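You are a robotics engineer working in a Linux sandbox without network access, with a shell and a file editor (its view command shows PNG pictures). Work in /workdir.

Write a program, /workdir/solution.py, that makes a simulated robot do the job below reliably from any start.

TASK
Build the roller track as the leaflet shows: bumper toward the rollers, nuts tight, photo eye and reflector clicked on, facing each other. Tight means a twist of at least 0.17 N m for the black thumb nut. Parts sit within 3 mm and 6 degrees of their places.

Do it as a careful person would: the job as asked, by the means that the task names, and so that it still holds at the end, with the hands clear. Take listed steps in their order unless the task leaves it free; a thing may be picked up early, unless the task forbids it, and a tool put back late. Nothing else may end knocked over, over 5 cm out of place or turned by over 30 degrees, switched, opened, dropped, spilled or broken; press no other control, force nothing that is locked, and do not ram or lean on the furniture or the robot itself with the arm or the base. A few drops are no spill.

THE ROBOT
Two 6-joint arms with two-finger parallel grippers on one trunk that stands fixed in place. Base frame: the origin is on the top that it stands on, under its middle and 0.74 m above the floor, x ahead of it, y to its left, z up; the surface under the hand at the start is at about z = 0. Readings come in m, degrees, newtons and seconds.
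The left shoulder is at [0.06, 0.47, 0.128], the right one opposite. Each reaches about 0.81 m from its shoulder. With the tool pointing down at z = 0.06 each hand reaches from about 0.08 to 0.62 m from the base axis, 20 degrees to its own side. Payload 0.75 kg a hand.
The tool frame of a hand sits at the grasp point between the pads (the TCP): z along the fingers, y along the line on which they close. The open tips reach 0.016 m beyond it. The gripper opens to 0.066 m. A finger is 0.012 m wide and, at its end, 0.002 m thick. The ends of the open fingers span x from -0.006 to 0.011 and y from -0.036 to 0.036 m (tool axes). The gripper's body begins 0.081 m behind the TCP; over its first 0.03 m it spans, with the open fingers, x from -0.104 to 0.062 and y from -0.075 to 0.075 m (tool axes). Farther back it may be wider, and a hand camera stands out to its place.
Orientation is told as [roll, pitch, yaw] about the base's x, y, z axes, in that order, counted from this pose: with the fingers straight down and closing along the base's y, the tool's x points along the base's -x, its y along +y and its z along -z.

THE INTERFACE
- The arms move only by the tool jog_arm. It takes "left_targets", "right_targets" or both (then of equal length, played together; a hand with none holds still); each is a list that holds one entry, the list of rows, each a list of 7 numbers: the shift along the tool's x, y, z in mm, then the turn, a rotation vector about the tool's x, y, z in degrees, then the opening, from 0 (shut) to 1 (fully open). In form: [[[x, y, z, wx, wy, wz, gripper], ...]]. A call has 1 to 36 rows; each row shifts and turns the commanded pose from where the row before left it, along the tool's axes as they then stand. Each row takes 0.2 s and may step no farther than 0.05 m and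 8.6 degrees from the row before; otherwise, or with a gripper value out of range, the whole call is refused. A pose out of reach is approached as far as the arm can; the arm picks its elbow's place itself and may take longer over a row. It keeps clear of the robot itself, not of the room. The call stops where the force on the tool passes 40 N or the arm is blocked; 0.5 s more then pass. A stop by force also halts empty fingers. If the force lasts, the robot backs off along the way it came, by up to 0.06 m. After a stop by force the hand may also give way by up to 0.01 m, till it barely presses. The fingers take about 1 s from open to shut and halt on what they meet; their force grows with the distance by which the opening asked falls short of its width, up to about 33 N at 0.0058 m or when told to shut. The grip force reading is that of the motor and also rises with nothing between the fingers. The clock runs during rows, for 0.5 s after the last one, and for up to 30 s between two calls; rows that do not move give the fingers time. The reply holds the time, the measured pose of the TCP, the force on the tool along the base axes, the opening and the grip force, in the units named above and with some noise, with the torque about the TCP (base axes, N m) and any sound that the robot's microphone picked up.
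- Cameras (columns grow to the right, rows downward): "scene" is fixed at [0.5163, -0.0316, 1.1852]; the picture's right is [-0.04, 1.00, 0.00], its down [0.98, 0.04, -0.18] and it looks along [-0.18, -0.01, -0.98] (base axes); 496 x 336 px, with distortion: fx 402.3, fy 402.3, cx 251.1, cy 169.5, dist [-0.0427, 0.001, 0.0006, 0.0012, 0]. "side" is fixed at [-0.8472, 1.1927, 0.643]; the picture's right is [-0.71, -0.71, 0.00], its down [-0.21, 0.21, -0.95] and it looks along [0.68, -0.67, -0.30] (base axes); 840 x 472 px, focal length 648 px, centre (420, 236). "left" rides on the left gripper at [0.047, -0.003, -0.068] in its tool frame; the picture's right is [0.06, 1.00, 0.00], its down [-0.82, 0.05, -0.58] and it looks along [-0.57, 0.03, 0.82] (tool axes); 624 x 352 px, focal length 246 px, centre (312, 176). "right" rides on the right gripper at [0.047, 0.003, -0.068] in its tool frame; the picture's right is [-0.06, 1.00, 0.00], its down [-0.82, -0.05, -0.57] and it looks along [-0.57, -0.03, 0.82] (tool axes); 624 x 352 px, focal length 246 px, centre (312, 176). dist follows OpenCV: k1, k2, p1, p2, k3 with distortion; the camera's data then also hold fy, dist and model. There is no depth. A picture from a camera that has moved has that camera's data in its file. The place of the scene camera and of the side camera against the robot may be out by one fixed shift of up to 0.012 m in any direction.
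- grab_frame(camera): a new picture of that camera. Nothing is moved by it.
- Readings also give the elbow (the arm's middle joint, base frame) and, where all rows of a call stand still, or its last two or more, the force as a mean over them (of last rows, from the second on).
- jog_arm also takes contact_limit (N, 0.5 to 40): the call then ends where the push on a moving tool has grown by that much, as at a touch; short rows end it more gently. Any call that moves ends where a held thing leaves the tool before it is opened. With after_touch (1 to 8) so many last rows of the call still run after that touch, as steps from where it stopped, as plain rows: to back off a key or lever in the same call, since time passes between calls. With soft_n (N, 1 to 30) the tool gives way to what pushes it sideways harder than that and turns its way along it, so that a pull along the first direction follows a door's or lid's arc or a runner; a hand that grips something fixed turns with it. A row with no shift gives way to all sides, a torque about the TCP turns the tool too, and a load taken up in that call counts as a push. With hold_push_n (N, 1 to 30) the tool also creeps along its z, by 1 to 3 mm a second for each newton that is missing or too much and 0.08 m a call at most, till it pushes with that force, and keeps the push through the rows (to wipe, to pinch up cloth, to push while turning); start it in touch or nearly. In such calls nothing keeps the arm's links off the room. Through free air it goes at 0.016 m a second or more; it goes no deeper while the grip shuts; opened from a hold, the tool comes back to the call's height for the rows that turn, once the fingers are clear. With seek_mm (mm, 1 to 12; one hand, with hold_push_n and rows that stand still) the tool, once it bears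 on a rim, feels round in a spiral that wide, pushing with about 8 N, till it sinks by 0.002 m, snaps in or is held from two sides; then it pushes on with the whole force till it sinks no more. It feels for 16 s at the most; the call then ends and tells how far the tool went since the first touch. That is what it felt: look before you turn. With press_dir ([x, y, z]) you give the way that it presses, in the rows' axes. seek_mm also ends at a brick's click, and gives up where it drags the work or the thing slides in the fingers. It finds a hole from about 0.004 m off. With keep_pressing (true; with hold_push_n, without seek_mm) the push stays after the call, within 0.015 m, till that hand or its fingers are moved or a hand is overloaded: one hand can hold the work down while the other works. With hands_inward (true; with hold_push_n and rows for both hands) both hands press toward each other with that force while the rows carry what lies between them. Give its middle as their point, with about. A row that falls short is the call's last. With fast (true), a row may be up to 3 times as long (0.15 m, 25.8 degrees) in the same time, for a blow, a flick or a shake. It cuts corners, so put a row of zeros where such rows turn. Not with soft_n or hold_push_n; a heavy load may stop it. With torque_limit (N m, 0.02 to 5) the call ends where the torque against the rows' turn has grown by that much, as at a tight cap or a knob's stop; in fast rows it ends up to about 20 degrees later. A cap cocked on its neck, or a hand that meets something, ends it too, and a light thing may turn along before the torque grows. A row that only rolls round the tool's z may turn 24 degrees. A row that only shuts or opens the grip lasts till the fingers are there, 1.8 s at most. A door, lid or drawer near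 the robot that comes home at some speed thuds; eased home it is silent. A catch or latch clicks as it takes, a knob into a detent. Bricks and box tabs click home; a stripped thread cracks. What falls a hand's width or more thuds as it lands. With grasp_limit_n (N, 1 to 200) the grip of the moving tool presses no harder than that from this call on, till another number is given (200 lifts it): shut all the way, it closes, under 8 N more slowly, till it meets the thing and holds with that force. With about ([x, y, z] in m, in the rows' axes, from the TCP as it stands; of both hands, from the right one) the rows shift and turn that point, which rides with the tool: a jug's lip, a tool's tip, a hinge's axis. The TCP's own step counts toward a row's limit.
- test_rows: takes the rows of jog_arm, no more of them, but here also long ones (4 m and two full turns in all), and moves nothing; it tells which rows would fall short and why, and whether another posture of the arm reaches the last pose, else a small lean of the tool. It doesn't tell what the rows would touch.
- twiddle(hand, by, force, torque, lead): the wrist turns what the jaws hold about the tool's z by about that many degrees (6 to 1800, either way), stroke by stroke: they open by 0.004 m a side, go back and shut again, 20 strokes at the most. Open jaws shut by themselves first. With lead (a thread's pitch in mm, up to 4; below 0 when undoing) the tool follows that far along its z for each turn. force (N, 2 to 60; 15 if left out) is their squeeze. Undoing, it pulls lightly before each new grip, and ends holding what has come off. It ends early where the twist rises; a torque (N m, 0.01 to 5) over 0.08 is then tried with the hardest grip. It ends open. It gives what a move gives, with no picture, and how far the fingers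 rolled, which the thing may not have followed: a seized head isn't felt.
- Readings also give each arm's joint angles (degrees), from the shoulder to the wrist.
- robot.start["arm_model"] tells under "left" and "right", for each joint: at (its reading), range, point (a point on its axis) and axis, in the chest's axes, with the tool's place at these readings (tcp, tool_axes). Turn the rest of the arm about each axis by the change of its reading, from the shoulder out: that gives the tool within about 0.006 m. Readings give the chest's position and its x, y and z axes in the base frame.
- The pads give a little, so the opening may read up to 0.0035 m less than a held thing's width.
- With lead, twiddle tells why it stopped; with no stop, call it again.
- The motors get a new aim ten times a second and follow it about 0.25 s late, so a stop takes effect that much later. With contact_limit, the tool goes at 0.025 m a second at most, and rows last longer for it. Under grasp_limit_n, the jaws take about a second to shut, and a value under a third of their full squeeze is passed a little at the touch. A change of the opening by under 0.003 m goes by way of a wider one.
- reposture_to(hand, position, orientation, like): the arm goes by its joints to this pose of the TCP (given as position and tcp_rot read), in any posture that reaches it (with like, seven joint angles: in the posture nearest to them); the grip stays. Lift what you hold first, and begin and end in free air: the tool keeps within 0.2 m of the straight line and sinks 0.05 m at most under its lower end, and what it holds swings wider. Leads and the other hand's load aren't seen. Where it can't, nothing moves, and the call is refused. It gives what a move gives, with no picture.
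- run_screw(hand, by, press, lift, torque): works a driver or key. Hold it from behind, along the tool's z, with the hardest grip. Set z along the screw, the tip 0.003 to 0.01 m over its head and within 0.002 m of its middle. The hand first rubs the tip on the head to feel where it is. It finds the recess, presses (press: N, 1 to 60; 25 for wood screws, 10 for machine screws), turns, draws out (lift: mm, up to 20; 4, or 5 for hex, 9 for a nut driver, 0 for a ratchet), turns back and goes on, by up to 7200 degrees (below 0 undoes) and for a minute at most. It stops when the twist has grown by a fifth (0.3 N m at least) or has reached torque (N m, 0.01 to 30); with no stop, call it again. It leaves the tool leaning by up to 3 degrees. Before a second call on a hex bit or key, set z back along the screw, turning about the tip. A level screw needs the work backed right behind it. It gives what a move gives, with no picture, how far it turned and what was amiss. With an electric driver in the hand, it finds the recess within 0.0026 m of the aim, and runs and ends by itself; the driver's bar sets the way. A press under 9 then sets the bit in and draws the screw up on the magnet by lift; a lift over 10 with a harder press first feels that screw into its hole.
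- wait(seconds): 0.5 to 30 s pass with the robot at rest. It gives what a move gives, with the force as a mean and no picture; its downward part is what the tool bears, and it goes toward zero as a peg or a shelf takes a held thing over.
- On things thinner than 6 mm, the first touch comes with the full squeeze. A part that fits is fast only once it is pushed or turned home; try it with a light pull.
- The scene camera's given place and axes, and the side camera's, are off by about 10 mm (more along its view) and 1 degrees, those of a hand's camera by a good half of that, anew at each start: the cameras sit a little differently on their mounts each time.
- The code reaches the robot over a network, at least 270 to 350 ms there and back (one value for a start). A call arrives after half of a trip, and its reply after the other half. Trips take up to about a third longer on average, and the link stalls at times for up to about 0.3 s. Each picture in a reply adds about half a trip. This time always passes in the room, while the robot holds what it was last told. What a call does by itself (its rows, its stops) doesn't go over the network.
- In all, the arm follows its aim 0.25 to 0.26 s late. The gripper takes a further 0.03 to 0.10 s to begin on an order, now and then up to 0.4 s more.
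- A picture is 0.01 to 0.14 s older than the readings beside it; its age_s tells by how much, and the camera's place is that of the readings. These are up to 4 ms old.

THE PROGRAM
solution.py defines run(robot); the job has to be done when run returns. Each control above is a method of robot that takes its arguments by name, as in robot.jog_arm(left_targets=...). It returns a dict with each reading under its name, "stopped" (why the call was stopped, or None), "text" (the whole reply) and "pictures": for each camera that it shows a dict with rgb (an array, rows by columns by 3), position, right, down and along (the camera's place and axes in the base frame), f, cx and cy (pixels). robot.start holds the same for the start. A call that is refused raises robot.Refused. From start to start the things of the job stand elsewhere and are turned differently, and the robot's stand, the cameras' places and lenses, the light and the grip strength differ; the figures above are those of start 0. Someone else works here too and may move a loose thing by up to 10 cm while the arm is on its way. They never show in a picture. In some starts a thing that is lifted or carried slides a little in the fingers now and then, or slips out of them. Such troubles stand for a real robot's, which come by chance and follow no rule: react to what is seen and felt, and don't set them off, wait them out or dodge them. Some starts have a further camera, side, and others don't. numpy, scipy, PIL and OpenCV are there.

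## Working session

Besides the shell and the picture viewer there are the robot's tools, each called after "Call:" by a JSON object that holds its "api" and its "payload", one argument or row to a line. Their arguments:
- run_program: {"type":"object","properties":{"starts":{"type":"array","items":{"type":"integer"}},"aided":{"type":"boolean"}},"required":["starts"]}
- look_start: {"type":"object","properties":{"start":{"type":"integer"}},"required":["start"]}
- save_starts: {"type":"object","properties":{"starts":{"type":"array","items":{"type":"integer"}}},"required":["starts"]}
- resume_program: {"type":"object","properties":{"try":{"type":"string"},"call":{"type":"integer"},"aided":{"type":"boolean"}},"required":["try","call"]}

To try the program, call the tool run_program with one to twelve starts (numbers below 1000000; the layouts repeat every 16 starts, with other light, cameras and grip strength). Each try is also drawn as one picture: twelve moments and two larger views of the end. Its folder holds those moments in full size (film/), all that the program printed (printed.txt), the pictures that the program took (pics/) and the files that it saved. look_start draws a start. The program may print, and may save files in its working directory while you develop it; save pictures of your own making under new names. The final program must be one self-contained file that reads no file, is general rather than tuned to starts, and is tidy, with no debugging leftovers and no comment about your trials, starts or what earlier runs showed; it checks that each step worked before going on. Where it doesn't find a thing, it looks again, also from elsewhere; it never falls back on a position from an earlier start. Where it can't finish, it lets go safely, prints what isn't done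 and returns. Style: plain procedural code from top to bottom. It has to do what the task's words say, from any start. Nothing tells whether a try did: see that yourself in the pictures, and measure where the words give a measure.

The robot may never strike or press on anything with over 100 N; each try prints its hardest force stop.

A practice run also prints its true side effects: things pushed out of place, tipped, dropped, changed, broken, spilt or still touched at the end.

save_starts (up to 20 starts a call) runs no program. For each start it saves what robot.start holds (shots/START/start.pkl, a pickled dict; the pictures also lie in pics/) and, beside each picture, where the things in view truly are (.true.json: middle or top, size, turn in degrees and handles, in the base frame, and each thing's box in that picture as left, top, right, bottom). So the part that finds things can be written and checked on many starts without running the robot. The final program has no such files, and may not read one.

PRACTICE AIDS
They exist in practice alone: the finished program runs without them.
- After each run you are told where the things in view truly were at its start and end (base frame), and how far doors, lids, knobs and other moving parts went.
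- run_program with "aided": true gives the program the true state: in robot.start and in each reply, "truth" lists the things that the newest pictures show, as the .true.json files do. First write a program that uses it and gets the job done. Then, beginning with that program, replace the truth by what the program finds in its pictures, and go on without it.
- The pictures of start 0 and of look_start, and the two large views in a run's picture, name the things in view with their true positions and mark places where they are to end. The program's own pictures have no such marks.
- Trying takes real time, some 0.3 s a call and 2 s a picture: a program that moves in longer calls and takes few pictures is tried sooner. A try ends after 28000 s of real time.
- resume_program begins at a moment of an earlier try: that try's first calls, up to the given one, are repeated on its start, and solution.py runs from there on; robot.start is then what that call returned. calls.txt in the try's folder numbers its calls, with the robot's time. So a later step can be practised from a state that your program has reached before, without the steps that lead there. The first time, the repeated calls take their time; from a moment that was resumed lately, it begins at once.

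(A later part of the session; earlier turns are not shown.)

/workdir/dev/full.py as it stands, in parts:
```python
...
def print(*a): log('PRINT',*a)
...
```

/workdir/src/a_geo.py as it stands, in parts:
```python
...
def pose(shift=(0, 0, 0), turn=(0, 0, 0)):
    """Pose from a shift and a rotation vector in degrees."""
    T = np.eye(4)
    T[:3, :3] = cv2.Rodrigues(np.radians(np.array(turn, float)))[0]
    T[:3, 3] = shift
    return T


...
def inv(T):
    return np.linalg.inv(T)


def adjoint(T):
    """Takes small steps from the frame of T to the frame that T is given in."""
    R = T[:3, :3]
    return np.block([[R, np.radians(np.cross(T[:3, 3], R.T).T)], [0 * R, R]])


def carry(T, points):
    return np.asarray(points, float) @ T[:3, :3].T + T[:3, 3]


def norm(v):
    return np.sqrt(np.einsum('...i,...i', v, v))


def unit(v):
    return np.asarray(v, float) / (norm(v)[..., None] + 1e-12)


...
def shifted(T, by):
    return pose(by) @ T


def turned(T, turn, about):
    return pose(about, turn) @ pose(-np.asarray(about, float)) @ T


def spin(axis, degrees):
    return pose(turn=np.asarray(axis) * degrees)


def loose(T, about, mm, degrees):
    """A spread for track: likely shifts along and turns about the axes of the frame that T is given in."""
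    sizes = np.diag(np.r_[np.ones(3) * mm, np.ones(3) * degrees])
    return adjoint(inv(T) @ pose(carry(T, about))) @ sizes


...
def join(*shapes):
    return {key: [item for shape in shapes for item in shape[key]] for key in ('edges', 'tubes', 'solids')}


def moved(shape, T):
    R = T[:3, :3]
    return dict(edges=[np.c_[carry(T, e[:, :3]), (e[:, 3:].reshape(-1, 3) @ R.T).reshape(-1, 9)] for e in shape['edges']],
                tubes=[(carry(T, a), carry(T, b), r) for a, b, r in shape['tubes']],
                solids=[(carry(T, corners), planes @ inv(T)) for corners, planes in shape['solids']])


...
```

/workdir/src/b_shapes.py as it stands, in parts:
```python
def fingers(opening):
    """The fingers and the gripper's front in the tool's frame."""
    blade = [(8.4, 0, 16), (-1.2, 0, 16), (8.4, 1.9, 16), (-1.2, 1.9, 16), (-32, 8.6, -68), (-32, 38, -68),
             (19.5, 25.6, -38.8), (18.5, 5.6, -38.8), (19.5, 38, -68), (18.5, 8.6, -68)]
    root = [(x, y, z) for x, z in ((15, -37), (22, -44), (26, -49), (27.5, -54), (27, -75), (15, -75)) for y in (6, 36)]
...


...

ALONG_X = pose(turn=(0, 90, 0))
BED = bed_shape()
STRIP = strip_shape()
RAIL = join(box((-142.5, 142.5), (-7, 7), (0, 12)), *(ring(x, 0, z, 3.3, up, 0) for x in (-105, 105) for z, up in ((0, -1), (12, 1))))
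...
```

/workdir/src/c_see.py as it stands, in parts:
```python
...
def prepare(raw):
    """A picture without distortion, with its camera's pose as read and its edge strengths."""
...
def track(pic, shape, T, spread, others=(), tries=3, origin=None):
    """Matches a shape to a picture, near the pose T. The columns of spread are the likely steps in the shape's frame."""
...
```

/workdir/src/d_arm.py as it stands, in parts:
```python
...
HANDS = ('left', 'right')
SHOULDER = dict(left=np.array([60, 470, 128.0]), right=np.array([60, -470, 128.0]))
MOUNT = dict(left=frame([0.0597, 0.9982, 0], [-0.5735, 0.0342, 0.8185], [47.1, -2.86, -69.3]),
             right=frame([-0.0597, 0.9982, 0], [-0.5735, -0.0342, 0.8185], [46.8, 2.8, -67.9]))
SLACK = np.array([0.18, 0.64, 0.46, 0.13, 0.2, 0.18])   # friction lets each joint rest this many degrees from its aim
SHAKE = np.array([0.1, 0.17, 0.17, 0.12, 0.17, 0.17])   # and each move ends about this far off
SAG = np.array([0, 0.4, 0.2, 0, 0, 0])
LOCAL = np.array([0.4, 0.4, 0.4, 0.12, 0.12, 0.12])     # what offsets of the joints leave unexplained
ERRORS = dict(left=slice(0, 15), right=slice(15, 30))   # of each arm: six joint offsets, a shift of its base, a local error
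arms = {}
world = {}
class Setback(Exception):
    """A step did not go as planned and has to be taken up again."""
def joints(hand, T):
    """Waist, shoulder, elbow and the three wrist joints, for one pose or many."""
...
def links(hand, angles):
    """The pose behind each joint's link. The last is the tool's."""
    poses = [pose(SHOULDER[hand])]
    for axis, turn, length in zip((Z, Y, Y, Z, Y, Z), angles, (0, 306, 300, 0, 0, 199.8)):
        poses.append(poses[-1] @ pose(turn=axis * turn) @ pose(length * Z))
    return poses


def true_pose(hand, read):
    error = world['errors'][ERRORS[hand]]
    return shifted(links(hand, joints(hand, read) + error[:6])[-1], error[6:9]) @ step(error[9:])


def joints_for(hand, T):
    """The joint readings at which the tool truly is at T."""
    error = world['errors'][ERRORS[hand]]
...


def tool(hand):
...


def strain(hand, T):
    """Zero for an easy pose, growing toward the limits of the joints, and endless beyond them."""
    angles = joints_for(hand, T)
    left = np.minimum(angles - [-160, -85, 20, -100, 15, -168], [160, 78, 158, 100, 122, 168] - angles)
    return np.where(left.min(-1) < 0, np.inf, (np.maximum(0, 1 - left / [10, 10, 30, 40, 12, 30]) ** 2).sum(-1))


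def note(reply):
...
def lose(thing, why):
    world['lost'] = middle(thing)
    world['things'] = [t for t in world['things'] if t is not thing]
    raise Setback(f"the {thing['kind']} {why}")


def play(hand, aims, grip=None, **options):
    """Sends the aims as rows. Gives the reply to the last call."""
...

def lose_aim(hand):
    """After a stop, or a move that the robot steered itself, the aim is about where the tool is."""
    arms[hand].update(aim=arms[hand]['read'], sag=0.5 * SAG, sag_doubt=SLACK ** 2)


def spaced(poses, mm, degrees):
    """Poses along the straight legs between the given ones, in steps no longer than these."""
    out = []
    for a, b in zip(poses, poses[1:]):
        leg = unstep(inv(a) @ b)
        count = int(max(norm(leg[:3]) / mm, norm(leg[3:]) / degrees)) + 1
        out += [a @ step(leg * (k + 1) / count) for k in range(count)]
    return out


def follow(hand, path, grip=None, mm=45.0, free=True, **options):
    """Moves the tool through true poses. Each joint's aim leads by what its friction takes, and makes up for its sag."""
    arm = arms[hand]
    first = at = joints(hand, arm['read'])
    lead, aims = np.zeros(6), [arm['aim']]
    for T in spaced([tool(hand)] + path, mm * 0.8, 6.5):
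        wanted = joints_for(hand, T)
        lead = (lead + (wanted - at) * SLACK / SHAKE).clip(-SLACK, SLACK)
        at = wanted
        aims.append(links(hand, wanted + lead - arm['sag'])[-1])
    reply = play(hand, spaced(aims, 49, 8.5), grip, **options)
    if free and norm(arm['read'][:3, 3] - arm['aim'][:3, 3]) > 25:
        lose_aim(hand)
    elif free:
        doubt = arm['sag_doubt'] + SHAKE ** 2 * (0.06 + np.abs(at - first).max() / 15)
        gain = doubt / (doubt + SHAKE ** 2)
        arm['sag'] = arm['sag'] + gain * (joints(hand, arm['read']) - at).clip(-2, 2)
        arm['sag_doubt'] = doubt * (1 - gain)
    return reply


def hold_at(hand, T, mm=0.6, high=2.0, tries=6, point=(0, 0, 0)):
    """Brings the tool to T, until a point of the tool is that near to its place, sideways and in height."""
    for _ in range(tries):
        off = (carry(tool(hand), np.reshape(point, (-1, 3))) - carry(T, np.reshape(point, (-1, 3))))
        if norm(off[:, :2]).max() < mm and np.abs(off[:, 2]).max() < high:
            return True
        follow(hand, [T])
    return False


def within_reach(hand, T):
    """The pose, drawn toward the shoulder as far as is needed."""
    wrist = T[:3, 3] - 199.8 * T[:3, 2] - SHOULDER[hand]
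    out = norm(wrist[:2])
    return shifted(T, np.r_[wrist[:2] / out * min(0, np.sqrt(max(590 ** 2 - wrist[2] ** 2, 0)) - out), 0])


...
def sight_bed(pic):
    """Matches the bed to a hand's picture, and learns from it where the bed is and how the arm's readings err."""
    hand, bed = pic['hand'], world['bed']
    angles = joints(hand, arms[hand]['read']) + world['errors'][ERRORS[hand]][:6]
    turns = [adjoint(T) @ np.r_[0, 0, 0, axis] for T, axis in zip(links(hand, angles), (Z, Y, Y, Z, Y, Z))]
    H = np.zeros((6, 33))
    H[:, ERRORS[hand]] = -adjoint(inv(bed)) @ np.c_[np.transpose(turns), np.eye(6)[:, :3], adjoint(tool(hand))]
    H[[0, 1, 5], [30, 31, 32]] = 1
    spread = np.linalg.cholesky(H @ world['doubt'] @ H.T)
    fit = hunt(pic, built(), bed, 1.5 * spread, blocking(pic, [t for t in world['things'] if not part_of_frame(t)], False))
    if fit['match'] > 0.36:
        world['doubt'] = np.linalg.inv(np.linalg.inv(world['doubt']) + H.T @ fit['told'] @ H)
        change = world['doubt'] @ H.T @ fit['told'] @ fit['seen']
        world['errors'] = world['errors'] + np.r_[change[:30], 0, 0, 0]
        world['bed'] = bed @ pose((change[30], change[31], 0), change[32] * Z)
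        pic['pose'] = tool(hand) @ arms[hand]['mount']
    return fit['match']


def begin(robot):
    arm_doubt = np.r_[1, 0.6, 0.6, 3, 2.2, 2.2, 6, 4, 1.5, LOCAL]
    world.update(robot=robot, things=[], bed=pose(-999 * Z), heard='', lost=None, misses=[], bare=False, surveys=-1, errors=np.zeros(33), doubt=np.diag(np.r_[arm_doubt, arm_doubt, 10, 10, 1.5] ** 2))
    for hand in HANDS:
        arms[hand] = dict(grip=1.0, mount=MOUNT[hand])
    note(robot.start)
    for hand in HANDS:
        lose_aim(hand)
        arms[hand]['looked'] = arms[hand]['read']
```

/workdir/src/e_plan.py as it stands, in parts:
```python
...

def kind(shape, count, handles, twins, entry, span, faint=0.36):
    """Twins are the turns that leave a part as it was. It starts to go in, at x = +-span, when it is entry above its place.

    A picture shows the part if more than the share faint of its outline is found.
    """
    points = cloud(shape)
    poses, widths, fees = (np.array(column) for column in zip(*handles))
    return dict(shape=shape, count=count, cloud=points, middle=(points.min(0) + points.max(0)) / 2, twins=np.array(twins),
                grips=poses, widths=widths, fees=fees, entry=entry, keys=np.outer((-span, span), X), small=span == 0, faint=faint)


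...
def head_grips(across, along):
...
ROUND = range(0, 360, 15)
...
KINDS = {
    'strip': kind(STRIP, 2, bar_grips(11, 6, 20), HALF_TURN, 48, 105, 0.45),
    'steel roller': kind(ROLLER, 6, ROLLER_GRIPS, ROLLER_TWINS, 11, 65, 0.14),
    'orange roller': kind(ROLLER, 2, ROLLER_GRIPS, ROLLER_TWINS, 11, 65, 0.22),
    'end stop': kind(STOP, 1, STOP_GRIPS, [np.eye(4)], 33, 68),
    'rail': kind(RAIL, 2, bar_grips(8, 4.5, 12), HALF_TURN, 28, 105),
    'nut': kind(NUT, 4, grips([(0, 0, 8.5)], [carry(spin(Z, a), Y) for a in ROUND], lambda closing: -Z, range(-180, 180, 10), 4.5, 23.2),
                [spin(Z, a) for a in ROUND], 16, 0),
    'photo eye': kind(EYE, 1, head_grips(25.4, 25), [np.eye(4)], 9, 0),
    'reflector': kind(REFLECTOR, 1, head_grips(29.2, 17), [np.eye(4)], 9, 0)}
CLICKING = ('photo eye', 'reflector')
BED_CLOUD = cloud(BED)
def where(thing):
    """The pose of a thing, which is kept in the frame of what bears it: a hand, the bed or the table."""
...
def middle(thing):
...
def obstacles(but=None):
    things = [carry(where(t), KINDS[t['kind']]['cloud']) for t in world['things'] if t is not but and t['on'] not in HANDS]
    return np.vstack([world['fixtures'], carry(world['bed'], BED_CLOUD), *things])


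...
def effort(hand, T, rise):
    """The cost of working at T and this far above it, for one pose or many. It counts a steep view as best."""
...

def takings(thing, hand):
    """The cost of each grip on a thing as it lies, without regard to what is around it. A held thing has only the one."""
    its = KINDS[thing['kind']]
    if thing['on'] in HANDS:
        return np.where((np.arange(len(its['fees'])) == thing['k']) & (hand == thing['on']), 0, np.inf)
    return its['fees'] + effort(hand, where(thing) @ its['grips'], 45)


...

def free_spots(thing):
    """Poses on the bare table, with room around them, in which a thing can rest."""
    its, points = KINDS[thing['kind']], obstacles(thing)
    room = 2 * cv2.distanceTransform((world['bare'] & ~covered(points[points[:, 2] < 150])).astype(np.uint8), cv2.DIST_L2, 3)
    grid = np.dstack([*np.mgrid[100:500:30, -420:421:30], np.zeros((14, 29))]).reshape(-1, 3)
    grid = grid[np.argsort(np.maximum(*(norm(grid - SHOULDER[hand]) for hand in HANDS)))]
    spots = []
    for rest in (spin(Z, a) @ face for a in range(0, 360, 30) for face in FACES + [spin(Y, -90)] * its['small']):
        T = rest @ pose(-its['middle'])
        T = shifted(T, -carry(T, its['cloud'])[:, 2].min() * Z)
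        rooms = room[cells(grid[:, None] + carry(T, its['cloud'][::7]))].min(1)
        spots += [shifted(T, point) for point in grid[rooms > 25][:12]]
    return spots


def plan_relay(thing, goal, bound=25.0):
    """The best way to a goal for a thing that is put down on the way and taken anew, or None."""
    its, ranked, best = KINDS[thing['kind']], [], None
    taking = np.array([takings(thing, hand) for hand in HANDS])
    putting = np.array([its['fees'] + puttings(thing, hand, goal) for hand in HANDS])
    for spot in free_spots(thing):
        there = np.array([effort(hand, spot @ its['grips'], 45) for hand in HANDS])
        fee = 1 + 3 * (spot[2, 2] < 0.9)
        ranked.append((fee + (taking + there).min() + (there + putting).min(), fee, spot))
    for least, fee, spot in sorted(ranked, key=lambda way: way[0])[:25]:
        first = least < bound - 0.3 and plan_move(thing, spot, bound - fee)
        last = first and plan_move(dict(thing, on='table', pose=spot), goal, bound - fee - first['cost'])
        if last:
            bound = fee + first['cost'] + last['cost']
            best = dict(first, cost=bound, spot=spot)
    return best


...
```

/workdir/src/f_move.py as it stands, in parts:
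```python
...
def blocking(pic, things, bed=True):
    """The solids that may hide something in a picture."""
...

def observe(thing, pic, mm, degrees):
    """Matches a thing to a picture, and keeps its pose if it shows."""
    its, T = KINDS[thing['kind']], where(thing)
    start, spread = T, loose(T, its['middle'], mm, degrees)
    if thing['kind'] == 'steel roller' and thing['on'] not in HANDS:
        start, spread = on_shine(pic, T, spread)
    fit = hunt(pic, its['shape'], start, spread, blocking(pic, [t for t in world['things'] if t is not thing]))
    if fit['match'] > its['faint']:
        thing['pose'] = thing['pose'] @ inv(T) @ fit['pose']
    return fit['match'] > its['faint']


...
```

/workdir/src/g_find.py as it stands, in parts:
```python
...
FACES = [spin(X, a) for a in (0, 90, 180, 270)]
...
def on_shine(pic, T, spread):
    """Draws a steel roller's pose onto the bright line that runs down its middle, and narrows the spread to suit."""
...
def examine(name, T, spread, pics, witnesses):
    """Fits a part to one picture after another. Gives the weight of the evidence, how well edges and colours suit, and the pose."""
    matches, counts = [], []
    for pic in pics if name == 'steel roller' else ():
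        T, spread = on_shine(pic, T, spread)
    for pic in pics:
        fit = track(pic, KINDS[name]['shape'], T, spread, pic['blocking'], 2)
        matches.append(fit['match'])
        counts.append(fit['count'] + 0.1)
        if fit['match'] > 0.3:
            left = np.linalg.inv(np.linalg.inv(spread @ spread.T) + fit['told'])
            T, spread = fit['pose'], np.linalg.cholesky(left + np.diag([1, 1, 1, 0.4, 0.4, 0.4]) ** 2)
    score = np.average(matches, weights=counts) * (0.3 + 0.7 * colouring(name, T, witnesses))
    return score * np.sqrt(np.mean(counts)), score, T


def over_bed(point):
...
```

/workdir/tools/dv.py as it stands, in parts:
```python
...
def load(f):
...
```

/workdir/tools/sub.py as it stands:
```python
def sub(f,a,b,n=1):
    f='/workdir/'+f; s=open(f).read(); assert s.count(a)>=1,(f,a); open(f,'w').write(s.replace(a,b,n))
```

```bash
cd /workdir && cat > dev/alias.py <<'E'
exec(open('/workdir/tools/dv.py').read())
def loadp(f):
    r=pickle.load(open(f,'rb')); p=prepare(r['raw']); p['pose']=np.eye(4); p['fingers']=moved(fingers(r['opening']),inv(r['mount']))['solids']; return r,p
for d in sorted(glob.glob('/workdir/runs/021*')):
    n=0; prev=None
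    for f in sorted(glob.glob(d+'/p[0-9]*.pkl')):
        r=pickle.load(open(f,'rb')); fs=[x for x in r['fits'] if x['name'] in('STRIP','RAIL')]
        if not fs: prev=None; continue
        st='close' if r['opening']>50 else 'held' if r['opening']<20 else 'x'
        if st!=prev and st!='x' and not (st=='held' and prev!='close'):
            r,p=loadp(f); x=fs[0]; sh=globals()[x['name']]
            out=[track(p,sh,x['view']@pose(k*X),np.diag([4,1,1,1,1,.5]))for k in(-70,-35,0,35,70)]
            print(d[-2:],r['no'],st,x['name'],' '.join(f"{o['match']:.2f}/{o['count']}" for o in out))
        prev=st
E
python dev/alias.py; python tools/show.py 021_start56 1.25 2 29 30
```

```text
54 29 close STRIP 0.63/322 0.66/377 0.74/427 0.62/446 0.64/429
54 30 held STRIP 0.62/254 0.62/254 0.69/236 0.69/237 0.63/254
54 36 close STRIP 0.69/287 0.71/335 0.78/367 0.58/417 0.54/449
54 37 held STRIP 0.67/245 0.70/287 0.77/303 0.75/286 0.70/306
54 115 close RAIL 0.67/131 0.74/160 0.96/180 0.70/199 0.61/204
54 116 held RAIL 0.62/98 0.68/131 0.89/154 0.67/177 0.65/170
54 121 close RAIL 0.72/161 0.76/179 0.95/197 0.60/224 0.56/240
54 122 held RAIL 0.65/127 0.71/154 0.91/173 0.84/159 0.69/174
56 29 close STRIP 0.74/343 0.74/382 0.74/419 0.79/465 0.52/443
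56 30 held STRIP 0.72/286 0.76/319 0.77/322 0.74/334 0.67/323
56 92 close STRIP 0.73/346 0.73/381 0.69/428 0.78/467 0.51/443
56 93 held STRIP 0.71/283 0.72/322 0.74/310 0.74/315 0.65/317
58 29 close STRIP 0.64/235 0.67/304 0.73/369 0.56/417 0.52/439
58 30 held STRIP 0.69/185 0.70/238 0.80/262 0.79/245 0.79/245
58 35 close STRIP 0.55/395 0.58/363 0.73/339 0.67/299 0.66/261
58 36 held STRIP 0.46/354 0.57/315 0.71/284 0.64/252 0.60/212
58 123 close RAIL 0.72/186 0.77/202 0.93/227 0.66/240 0.60/226
58 124 held RAIL 0.61/147 0.68/164 0.86/161 0.66/163 0.62/169
58 129 close RAIL 0.49/235 0.60/237 0.89/218 0.76/194 0.71/179
58 130 held RAIL 0.54/176 0.64/178 0.82/175 0.62/171 0.57/151
58 138 close RAIL 0.62/261 0.63/306 0.76/367 0.49/438 0.43/450
59 29 close STRIP 0.64/319 0.66/369 0.71/423 0.54/471 0.56/458
59 35 close STRIP 0.47/454 0.58/400 0.73/365 0.66/317 0.65/251
59 36 held STRIP 0.71/279 0.66/296 0.75/295 0.65/245 0.59/192
59 41 close STRIP 0.67/285 0.67/327 0.72/363 0.55/406 0.50/446
59 42 held STRIP 0.66/256 0.68/300 0.76/338 0.68/344 0.65/349
59 166 close RAIL 0.62/131 0.67/158 0.85/180 0.64/195 0.48/226
59 167 held RAIL 0.63/102 0.65/133 0.85/154 0.61/176 0.57/182
59 172 close RAIL 0.55/238 0.71/207 0.91/193 0.75/176 0.68/158
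59 173 held RAIL 0.51/200 0.66/182 0.81/175 0.64/157 0.60/129
59 178 close RAIL 0.63/253 0.65/302 0.78/359 0.55/417 0.42/475
62 29 close STRIP 0.73/296 0.75/344 0.80/380 0.60/430 0.53/471
62 30 held STRIP 0.66/234 0.70/281 0.78/312 0.73/306 0.70/311
62 35 close STRIP 0.73/284 0.74/327 0.80/361 0.61/400 0.55/445
62 36 held STRIP 0.68/250 0.72/286 0.80/320 0.75/313 0.72/317
66 29 close STRIP 0.70/295 0.70/347 0.75/383 0.59/428 0.55/465
66 30 held STRIP 0.63/291 0.65/347 0.73/399 0.68/391 0.63/390
66 35 close STRIP 0.71/295 0.72/346 0.77/380 0.60/422 0.56/462
66 36 held STRIP 0.64/285 0.67/339 0.74/378 0.71/373 0.65/376
66 99 close RAIL 0.71/161 0.73/182 0.90/200 0.58/227 0.53/244
66 100 held RAIL 0.55/128 0.61/162 0.80/179 0.69/180 0.60/182
66 105 close RAIL 0.54/243 0.59/225 0.91/197 0.74/182 0.68/162
66 106 held RAIL 0.55/197 0.62/180 0.73/207 0.55/188 0.55/154
```

View /workdir/v/a.png

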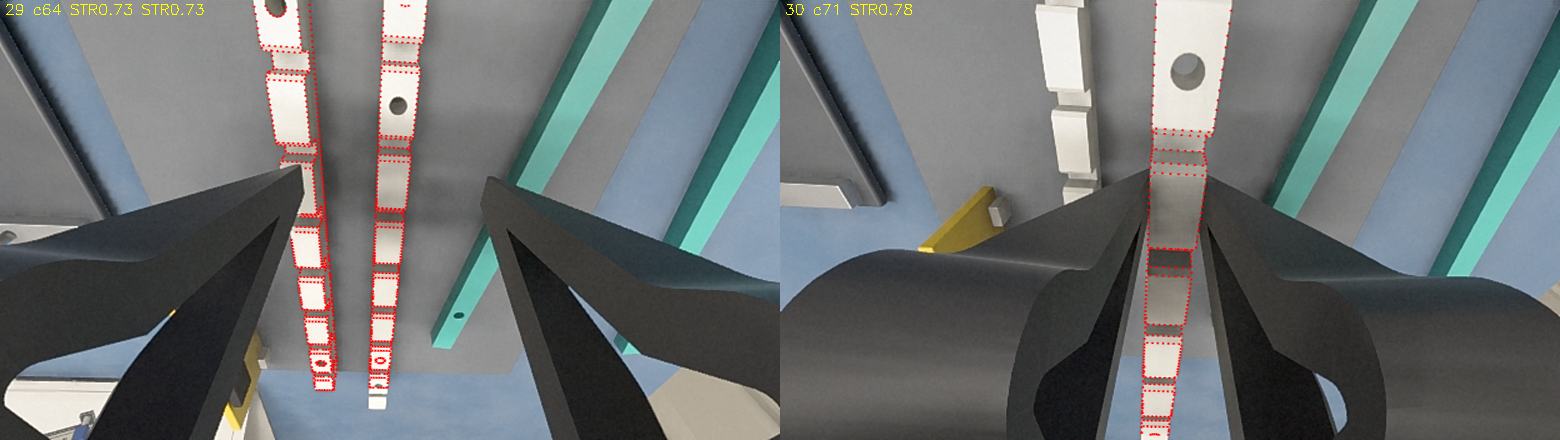

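```bash
cd /workdir && cp -r src src_021
python - <<'E'
exec(open('tools/sub.py').read())
f='src/d_arm.py'
sub(f,'''SLACK = np.array([0.18, 0.64, 0.46, 0.13, 0.2, 0.18])   # friction lets each joint rest this many degrees from its aim
SHAKE = np.array([0.1, 0.17, 0.17, 0.12, 0.17, 0.17])   # and each move ends about this far off
SAG = np.array([0, 0.4, 0.2, 0, 0, 0])
''','''AXES = (Z, Y, Y, Z, Y, Z)
CORNERS = np.array([(0, 0, 0), (64, 0, -85), *((x, y * side, z) for x, y, z in ((0, 79, -95), (-135, 28, -115), (-135, 28, -160)) for side in (-1, 1))])
SLACK = np.array([0.17, 0.64, 0.46, 0.12, 0.2, 0.15])   # friction lets each joint rest about this many degrees from its aim
SHAKE = np.array([0.1, 0.17, 0.2, 0.14, 0.19, 0.17])    # and each move ends about this far off
''')
sub(f,"zip((Z, Y, Y, Z, Y, Z), angles, (0, 306","zip(AXES, angles, (0, 306")
sub(f,'''def true_pose(hand, read):''','''def jacobian(hand, angles):
    """The step, in the base frame, that a degree of each joint gives the tool."""
    return np.transpose([adjoint(T) @ np.r_[0, 0, 0, axis] for T, axis in zip(links(hand, angles), AXES)])


def true_pose(hand, read):''')
sub(f,'''    """Zero for an easy pose, growing toward the limits of the joints, and endless beyond them."""''','''    """Zero for an easy pose, growing toward the limits of the joints, and endless beyond them or close to the arm's own foot."""''')
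sub(f,'''    return np.where(left.min(-1) < 0, np.inf,''','''    corners = CORNERS @ np.swapaxes(T[..., :3, :3], -1, -2) + T[..., None, :3, 3] - SHOULDER[hand]
    cramped = ((norm(corners[..., :2]) < 100) & (corners[..., 2] < 120)).any(-1)
    return np.where(cramped | (left.min(-1) < 0), np.inf,''')
sub(f,'''    world['lost'] = middle(thing)
''','''    world['lost'] = middle(thing)
    if thing['on'] in HANDS or over_bed(middle(thing)):
        world['strays'].add(thing['kind'])
''')
s=open(f).read()
a=s.index('def lose_aim(hand):'); b=s.index('def spaced(')
s=s[:a]+'''def lose_aim(hand):
    """After a stop, the aim is only known to be near the tool."""
    arm = arms[hand]
    spread = jacobian(hand, joints(hand, arm['read'])) * (SLACK + 0.5)
    arm['aim'] = arm['read']
    arm['lag_doubt'][:6] = arm['lag_doubt'][:, :6] = 0
    arm['lag_doubt'][:6, :6] = spread @ spread.T


def sag_and_slack(hand, angles):
    """How far each joint sags from its aim, and how far friction holds it from there. The shoulder's grow with its load."""
    upper, fore = np.sin(np.radians(np.cumsum(angles[1:3])))
    load = max(0.77 * upper + 0.5 * fore, 0.1)
    return np.array([0, 1.17 * load - 0.14, 0.45 * fore, 0, 0, 0]) + arms[hand]['sag'], (SLACK + np.eye(6)[1] * 0.66 * (load - 0.67)) * arms[hand]['slack']


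def learn_lag(hand, miss, lead, swept):
    """Shares out what the joints missed by among the aim itself, their sag hereabouts, and their friction."""
    arm = arms[hand]
    kept = np.r_[np.ones(6), np.full(6, np.exp(-swept / 30 - 0.03)), np.ones(6)]
    doubt = arm['lag_doubt'] * np.outer(kept, kept) + np.diag((1 - kept ** 2) * np.tile(SHAKE, 3) ** 2)
    J = jacobian(hand, joints(hand, arm['read']))
    doubt[:6, :6] += (J * np.maximum(np.abs(miss) - 1, 0.01) ** 2) @ J.T
    H = np.c_[inv(J), np.eye(6), -np.diag(lead)]
    gain = doubt @ H.T @ inv(H @ doubt @ H.T + np.diag(SHAKE ** 2))
    change = gain @ miss
    arm.update(aim=links(hand, joints(hand, arm['aim']) + inv(J) @ change[:6])[-1], sag=arm['sag'] * kept[6] + change[6:12],
               slack=(arm['slack'] + change[12:]).clip(0.6, 1.5), lag_doubt=doubt - gain @ H @ doubt)


'''+s[b:]
a=s.index('def follow(hand'); b=s.index('def within_reach')
s=s[:a]+'''def follow(hand, path, grip=None, mm=45.0, free=True, **options):
    """Moves the tool through true poses. Each joint's aim leads by what its friction takes, and makes up for its sag."""
    arm = arms[hand]
    first = at = joints(hand, arm['read'])
    lead, aims = np.zeros(6), [arm['aim']]
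    for T in spaced([tool(hand)] + path, mm * 0.8, 6.5):
        wanted = joints_for(hand, T)
        sag, slack = sag_and_slack(hand, wanted)
        lead = (lead + (wanted - at) * slack / SHAKE).clip(-slack, slack)
        at = wanted
        aims.append(links(hand, wanted + lead - sag)[-1])
    reply = play(hand, spaced(aims, 49, 8.5), grip, **options)
    if 'out of reach' in reply['text'] and norm(tool(hand)[:3, 3] - path[-1][:3, 3]) > 10:
        raise Setback(f'the {hand} arm does not get there')
    if free:
        learn_lag(hand, joints(hand, arm['read']) - at, lead, np.abs(at - first).max())
    return reply


def hold_at(hand, T, mm, high, points):
    """Brings the tool to T, until these points of the tool are that near to their places, sideways and in height."""
    for ease in (1, 1, 1, 1.25, 1.5, 1.75, 2, 2.5):
        off = np.reshape(carry(tool(hand), points) - carry(T, points), (-1, 3))
        if norm(off[:, :2]).max() < mm * ease and np.abs(off[:, 2]).max() < high * ease:
            return
        follow(hand, [T])
    raise Setback(f'the {hand} hand does not come to its place')


'''+s[b:]
sub_=lambda a,b:(s.count(a)==1 or 1/0) and s.replace(a,b)
s=sub_('''    turns = [adjoint(T) @ np.r_[0, 0, 0, axis] for T, axis in zip(links(hand, angles), (Z, Y, Y, Z, Y, Z))]
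''','')
s=sub_("np.c_[np.transpose(turns), np.eye(6)","np.c_[jacobian(hand, angles), np.eye(6)")
s=sub_("    if fit['match'] > 0.36:\n        world['doubt']","    if fit['match'] > 0.3:\n        world['doubt']")
s=sub_("        pic['pose'] = tool(hand) @ arms[hand]['mount']\n    return fit['match']","        pic['pose'] = tool(hand) @ arms[hand]['mount']\n    return fit")
s=s[:s.index('def begin(robot):')]+'''def begin(robot):
    arm_doubt = np.r_[1, 0.6, 0.6, 3, 2.2, 2.2, 6, 4, 1.5, LOCAL]
    world.update(robot=robot, bed=pose(-999 * Z), errors=np.zeros(33), doubt=np.diag(np.r_[arm_doubt, arm_doubt, 10, 10, 1.5] ** 2), heard='',
                 things=[], pegs=[], bare=False, surveys=0, lost=None, strays=set(), misses=[], bad_grips=[])
    for hand in HANDS:
        arms[hand] = dict(grip=1.0, mount=MOUNT[hand], sag=np.zeros(6), slack=np.ones(6), lag_doubt=np.diag(np.r_[np.zeros(6), SHAKE, np.full(6, 0.2)] ** 2))
    note(robot.start)
    for hand in HANDS:
        lose_aim(hand)
        arms[hand]['looked'] = arms[hand]['read']
'''
open(f,'w').write(s)
E
cat dev/mock.py tools/smoke.py dev/det.py dev/sv.py
```

```text
# kinematic dry run of the whole job on a detected layout: python dev/mock.py START..
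exec(open('/workdir/dev/sv.py').read())
class M:
    class Refused(Exception): pass
    t=0
    def reply(s,stop=None):
        r=dict(stopped=stop,text='heard: snap')
        for h in HANDS:
            T=s.T[h]; r[h+'_position']=T[:3,3]/1000; r[h+'_tcp_rot']=Rotation.from_matrix(T[:3,:3]*[-1,1,-1]).as_euler('xyz',degrees=True); r[h+'_opening']=s.o[h]/1000; r[h+'_ft_force']=[0,0,0]; r[h+'_moment']=[0,0,.3]
        return r
    def jog_arm(s,**a):
        h='left' if 'left_targets' in a else 'right'; rows=a[h+'_targets'][0]; s.t+=len(rows)*.2+.9
        for r in rows:
            assert norm(np.array(r[:3]))<=50 and (norm(np.array(r[3:6]))<=8.6 or norm(np.array(r[3:5]))<.01 and abs(r[5])<=24),r
            s.T[h]=s.T[h]@step(np.array(r[:6])); s.o[h]=r[6]*66 if r[6]>0 else s.w[h]
            j=joints(h,s.T[h])
            if j[2]<5 or abs(j[5])>172 or abs(j[3])>110 or j[4]>128: s.bad.append(f"{h[0]}{j.round()}")
            if len(s.hit)<1 and s.T[h][2,3]>60:
                c=clearance(s.T[h],gripper(0,66),world['fixtures'],-99)
                if c<3: s.hit.append(f"{c:.0f}@{s.T[h][:3,3].round()}")
        return s.reply()
    def twiddle(s,**a): return s.reply('x')
_c=close_on; _p=persist
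def close_on(way): world['robot'].w[way['hand']]=way['width']; return _c(way)
def look(h): return dict(hand=h)
def observe(*a): return True
def observe_held(*a): return True
def sight_bed(p): return 1
def calibrate(): pass
def begin(r): pass
def nut_gap(h,n,p): n['pose']=shifted(p,max(0,gaps(n,p)[0,2]-.77)*Z); return gaps(n,p)[0,2]
def log(*a):
    if a[0]=='PLAN': O.append(f"{a[1][:3]}:{a[2][0]}{a[3]:.1f}{'H'*a[4]}{'R'*a[5]}/{a[8]:.0f}")
    if a[0]=='place': O[-1]+=f"/{a[4]:.0f}"
    if a[0]=='STROKES': O.append(f"{a[1][0]}{a[2]}..{a[3]}")
def persist(*a):
    R.bad=[]; R.hit=[]; r=_p(*a)
    if R.bad or R.hit: O.append(f"<{len(R.bad)} {R.bad[:1]} {R.hit}>")
    return r
for s in sys.argv[1:]:
    P,D=loadsv(s); world.update(things=pickle.load(open(f'/tmp/things{s}.pkl','rb')),heard='',lost=None,misses=[],surveys=0,errors=np.zeros(33)); world['fixtures']=fixtures()
    world['bare']=cv2.erode((suits('table',plan_view(P))>.5).astype(np.uint8),np.ones((7,7)))>0
    R=M(); R.T={h:arms[h]['read'] for h in HANDS}; R.o=dict(left=66,right=66); R.w={}; world['robot']=R; O=[]
    for h in HANDS: lose_aim(h)
    t=time.process_time(); run(R); print(s,f"cpu {time.process_time()-t:.0f} sim {R.t:.0f}",' '.join(O),flush=True)
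# runs solution.py for a few calls on a stub robot, to catch slips in the wrappers
import os,pickle,runpy,numpy as np
os.environ['OPENBLAS_NUM_THREADS']='1'
os.makedirs('/tmp/smoke_start0',exist_ok=True); os.chdir('/tmp/smoke_start0')
st=pickle.load(open('/workdir/shots/0/start.pkl','rb')); st.pop('truth',None)
class R:
    start=st; n=0
    class Refused(Exception): pass
    def jog_arm(s,**a):
        s.n+=1
        if s.n>6: raise SystemExit('smoke ok')
        return dict(st,stopped=None,text='')
    def grab_frame(s,camera): return dict(pictures=st['pictures'],text='',time=1)
runpy.run_path('/workdir/solution.py')['run'](R())
exec(open('/workdir/dev/sv.py').read())
def log(*a): O.append(a[1][:3]+' '+' '.join(a[2:][-3:]).replace('0.','.'))
for s in sys.argv[1:]:
    P,D=loadsv(s); t=time.process_time(); world.update(things=[],misses=[],bare=False); O=[]; take_stock(P)
    odd=[(t['kind'],t['pose'][2,:3].round(1).tolist()) for t in world['things'] if 'roller' not in t['kind'] and t['pose'][2,2]<.97]
    print(s,int(s)%16,len(P),f'{time.process_time()-t:.0f}s',[n for n in KINDS if missing(n)],odd,'\n    ',', '.join(O),flush=True)
    pickle.dump(world['things'],open(f'/tmp/things{s}.pkl','wb'))
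exec(open('/workdir/tools/dv.py').read())
def loadsv(s):
    d=glob.glob(f'/workdir/runs/018_start{s}/survey.pkl')
    if d:
        d=d[0]; D=pickle.load(open(d,'rb')); a,w,n=pickle.load(open(d.replace('survey.pkl','ck_survey.pkl'),'rb')); arms.update(a); world.update(w)
        P=[]
        for p in D['pics']:
            q=prepare(dict(rgb=p['rgb'],f=p['f'],cx=p['centre'][0]+.5,cy=p['centre'][1]+.5,right=[1,0,0],along=[0,0,1],position=[0,0,0])); q.update(p); q['fingers']=[solid(c)['solids'][0] for c,_ in q['fingers']]; P.append(q)
        return P,D
    d=sorted(glob.glob(f'/workdir/runs/*_start{s}/ck_01.pkl'))[-1]; a,w,n=pickle.load(open(d,'rb')); arms.update(a); world.update(w); run=d.split('/')[3]; P=[]
    end=[int(l[1:].split()[0]) for l in open(d.replace('ck_01.pkl','log.txt')) if 'stock rail' in l][0]
    for f in sorted(glob.glob(d.replace('ck_01.pkl','p0[0-3]*.pkl'))):
        if n<pickle.load(open(f,'rb'))['call']<=end: P.append(loadp(run,f[-7:-4]))
    return P,None
```

```bash
cd /workdir && python - <<'E'
exec(open('tools/sub.py').read())
f='src/e_plan.py'
sub(f,'''def kind(shape, count, handles, twins, entry, span, faint=0.36):
    """Twins are the turns that leave a part as it was. It starts to go in, at x = +-span, when it is entry above its place.

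    A picture shows the part if more than the share faint of its outline is found.
    """''','''def kind(shape, count, handles, twins, entry, span, faint, margin):
    """Twins are the turns that leave a part as it was. It starts to go in, at x = +-span, when it is entry above its place.

    A picture shows the part if more than the share faint of its outline is found. An unlikely pose has to do better by the margin.
    """''')
sub(f,'''middle=(points.min(0) + points.max(0)) / 2, twins=np.array(twins),
                grips=poses, widths=widths, fees=fees, entry=entry, keys=np.outer((-span, span), X), small=span == 0, faint=faint)''',
'''middle=(points.min(0) + points.max(0)) / 2, size=np.ptp(points, axis=0), twins=np.array(twins),
                grips=poses, widths=widths, fees=fees, entry=entry, keys=np.outer((-span, span), X), small=span == 0, faint=faint, margin=margin)''')
sub(f,"HALF_TURN, 48, 105, 0.45),","HALF_TURN, 48, 105, 0.45, 0.04),")
sub(f,"ROLLER_TWINS, 11, 65, 0.14),","ROLLER_TWINS, 11, 65, 0.14, 0.06),")
sub(f,"ROLLER_TWINS, 11, 65, 0.22),","ROLLER_TWINS, 11, 65, 0.22, 0.06),")
sub(f,"[np.eye(4)], 33, 68),","[np.eye(4)], 33, 68, 0.33, 0.12),")
sub(f,"HALF_TURN, 28, 105),","HALF_TURN, 28, 105, 0.36, 0.04),")
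sub(f,"[spin(Z, a) for a in ROUND], 16, 0),","[spin(Z, a) for a in ROUND], 16, 0, 0.3, 0.12),")
sub(f,"head_grips(25.4, 25), [np.eye(4)], 9, 0),","head_grips(25.4, 24), [np.eye(4)], 9, 0, 0.33, 0.08),")
sub(f,"head_grips(29.2, 17), [np.eye(4)], 9, 0)}","head_grips(29.2, 17), [np.eye(4)], 9, 0, 0.3, 0.08)}")
sub(f,"carry(world['bed'], BED_CLOUD), *things])","carry(world['bed'], BED_CLOUD), *world['pegs'], *things])")
sub(f,'''    return its['fees'] + effort(hand, where(thing) @ its['grips'], 45)
''','''    poses = where(thing) @ its['grips']
    return its['fees'] + effort(hand, poses, 45) + sum(3 * likeness(poses, T) for T in world['bad_grips'])
''')
sub(f,'''def takings(thing, hand):
    """The cost of each grip on a thing as it lies, without regard to what is around it. A held thing has only the one."""''','''def likeness(poses, T):
    """How like a grip that failed each of these is."""
    near = np.exp(-(norm(poses[:, :3, 3] - T[:3, 3]) / 30) ** 2)
    return near * (poses[:, :3, 1] @ T[:3, 1]) ** 8 * (1 + (poses[:, :3, 0] @ T[:3, 0]).clip(0, 1) ** 8)


def takings(thing, hand):
    """The cost of each grip on a thing as it lies, without regard to what is around it. A held thing has only the one."""''')
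sub(f,'''def free_spots(thing):
    """Poses on the bare table, with room around them, in which a thing can rest."""''','''def free_spots(thing, rests):
    """Poses on the bare table, with room around them, in which a thing rests in one of these ways."""''')
sub(f,"for face in FACES + [spin(Y, -90)] * its['small']):","for face in rests):")
sub(f,"for spot in free_spots(thing):\n        there","for spot in free_spots(thing, FACES + [spin(Y, -90)] * its['small']):\n        there")

f='src/f_move.py'
s=open(f).read()
s=s[:s.index('def observe(thing')]+'''def match(thing, pic, T, spread, finder=hunt):
    """Matches a thing to a picture, near the pose T."""
    if thing['kind'] == 'steel roller' and thing['on'] not in HANDS:
        T, spread = on_shine(pic, T, spread)
    return finder(pic, KINDS[thing['kind']]['shape'], T, spread, blocking(pic, [t for t in world['things'] if t is not thing]))


def adopt(thing, fit):
    """Keeps a matched pose, if enough of the thing shows there."""
    seen = fit['match'] > KINDS[thing['kind']]['faint']
    if seen:
        thing['pose'] = thing['pose'] @ inv(where(thing)) @ fit['pose']
    return seen


def observe(thing, pic, mm, degrees):
    return adopt(thing, match(thing, pic, where(thing), loose(where(thing), KINDS[thing['kind']]['middle'], np.array(mm), np.array(degrees))))


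def at_rest(thing):
    """A thing's pose, set level on the table or the tray if it lies nearly so, else None."""
    its, T = KINDS[thing['kind']], where(thing)
    up = T[2, :3] * (np.abs(T[2, :3]) * its['size'] > 3.5)
    T = turned(T, np.degrees(np.cross(T[:3, :3] @ unit(up), Z)), middle(thing))
    low = carry(T, its['cloud'])[:, 2].min()
    floor = min((0, TRAY), key=lambda floor: abs(low - floor))
    level = (up == 0).sum() >= (1 if thing['kind'] == 'nut' or 'roller' in thing['kind'] else 2) and abs(low - floor) < 4.5
    return shifted(T, (floor - low) * Z) if level else None


def observe_lying(thing, pic, mm=4):
    """Matches a loose thing. A long one may have been pushed along itself, and most likely it rests level."""
    its, T = KINDS[thing['kind']], where(thing)
    best = match(thing, pic, T, loose(T, its['middle'], mm, 4 if its['small'] else 2))
    for x in np.arange(-6, 7) * 17.5 if not its['small'] and mm > 3 else ():
        fit = match(thing, pic, best['pose'] if x == 0 else T @ pose(x * X), np.diag([7, mm, 2, 1, 1, 1]), track)
        best = fit if fit['match'] > best['match'] + 0.02 else best
    if norm(best['pose'][:3, 3] - T[:3, 3]) > 15:
        adopt(thing, best)
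    rest = at_rest(thing)
    if rest is not None:
        tilt = 30 / its['size'].max()
        fit = match(thing, pic, rest, loose(rest, its['middle'], np.array([mm, mm, 0.8]), np.array([tilt, tilt, 4 if its['small'] else 2])))
        best = fit if fit['match'] > best['match'] - its['margin'] else best
    return adopt(thing, best)


def observe_held(thing, pic):
    """Matches a thing in the fingers, near where they took it. The other hand's view, or a clearly better match, moves that anchor."""
    own, anchor = pic['hand'] == thing['on'], thing['anchor']
    spreads = ((0.7, 0.3, 0.7), (0.6, 0.7, 0.4)) if own else ((2, 0.6, 2), (0.8, 2, 0.6)), ((6, 0.6, 5), (1.5, 7, 1))
    near, far = (match(thing, pic, tool(thing['on']) @ anchor, loose(anchor, carry(inv(anchor), 10 * Z), np.array(mm), np.array(degrees))) for mm, degrees in spreads)
    slid = far['match'] > near['match'] + KINDS[thing['kind']]['margin']
    seen = adopt(thing, far if slid else near)
    if seen and (slid or not own):
        thing['anchor'] = thing['pose']
    return seen
'''
open(f,'w').write(s)
sub('src/b_shapes.py',"ALONG_X = pose(turn=(0, 90, 0))\n","ALONG_X = pose(turn=(0, 90, 0))\nTRAY = 8\n")
E
```

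```text
(no output)
```

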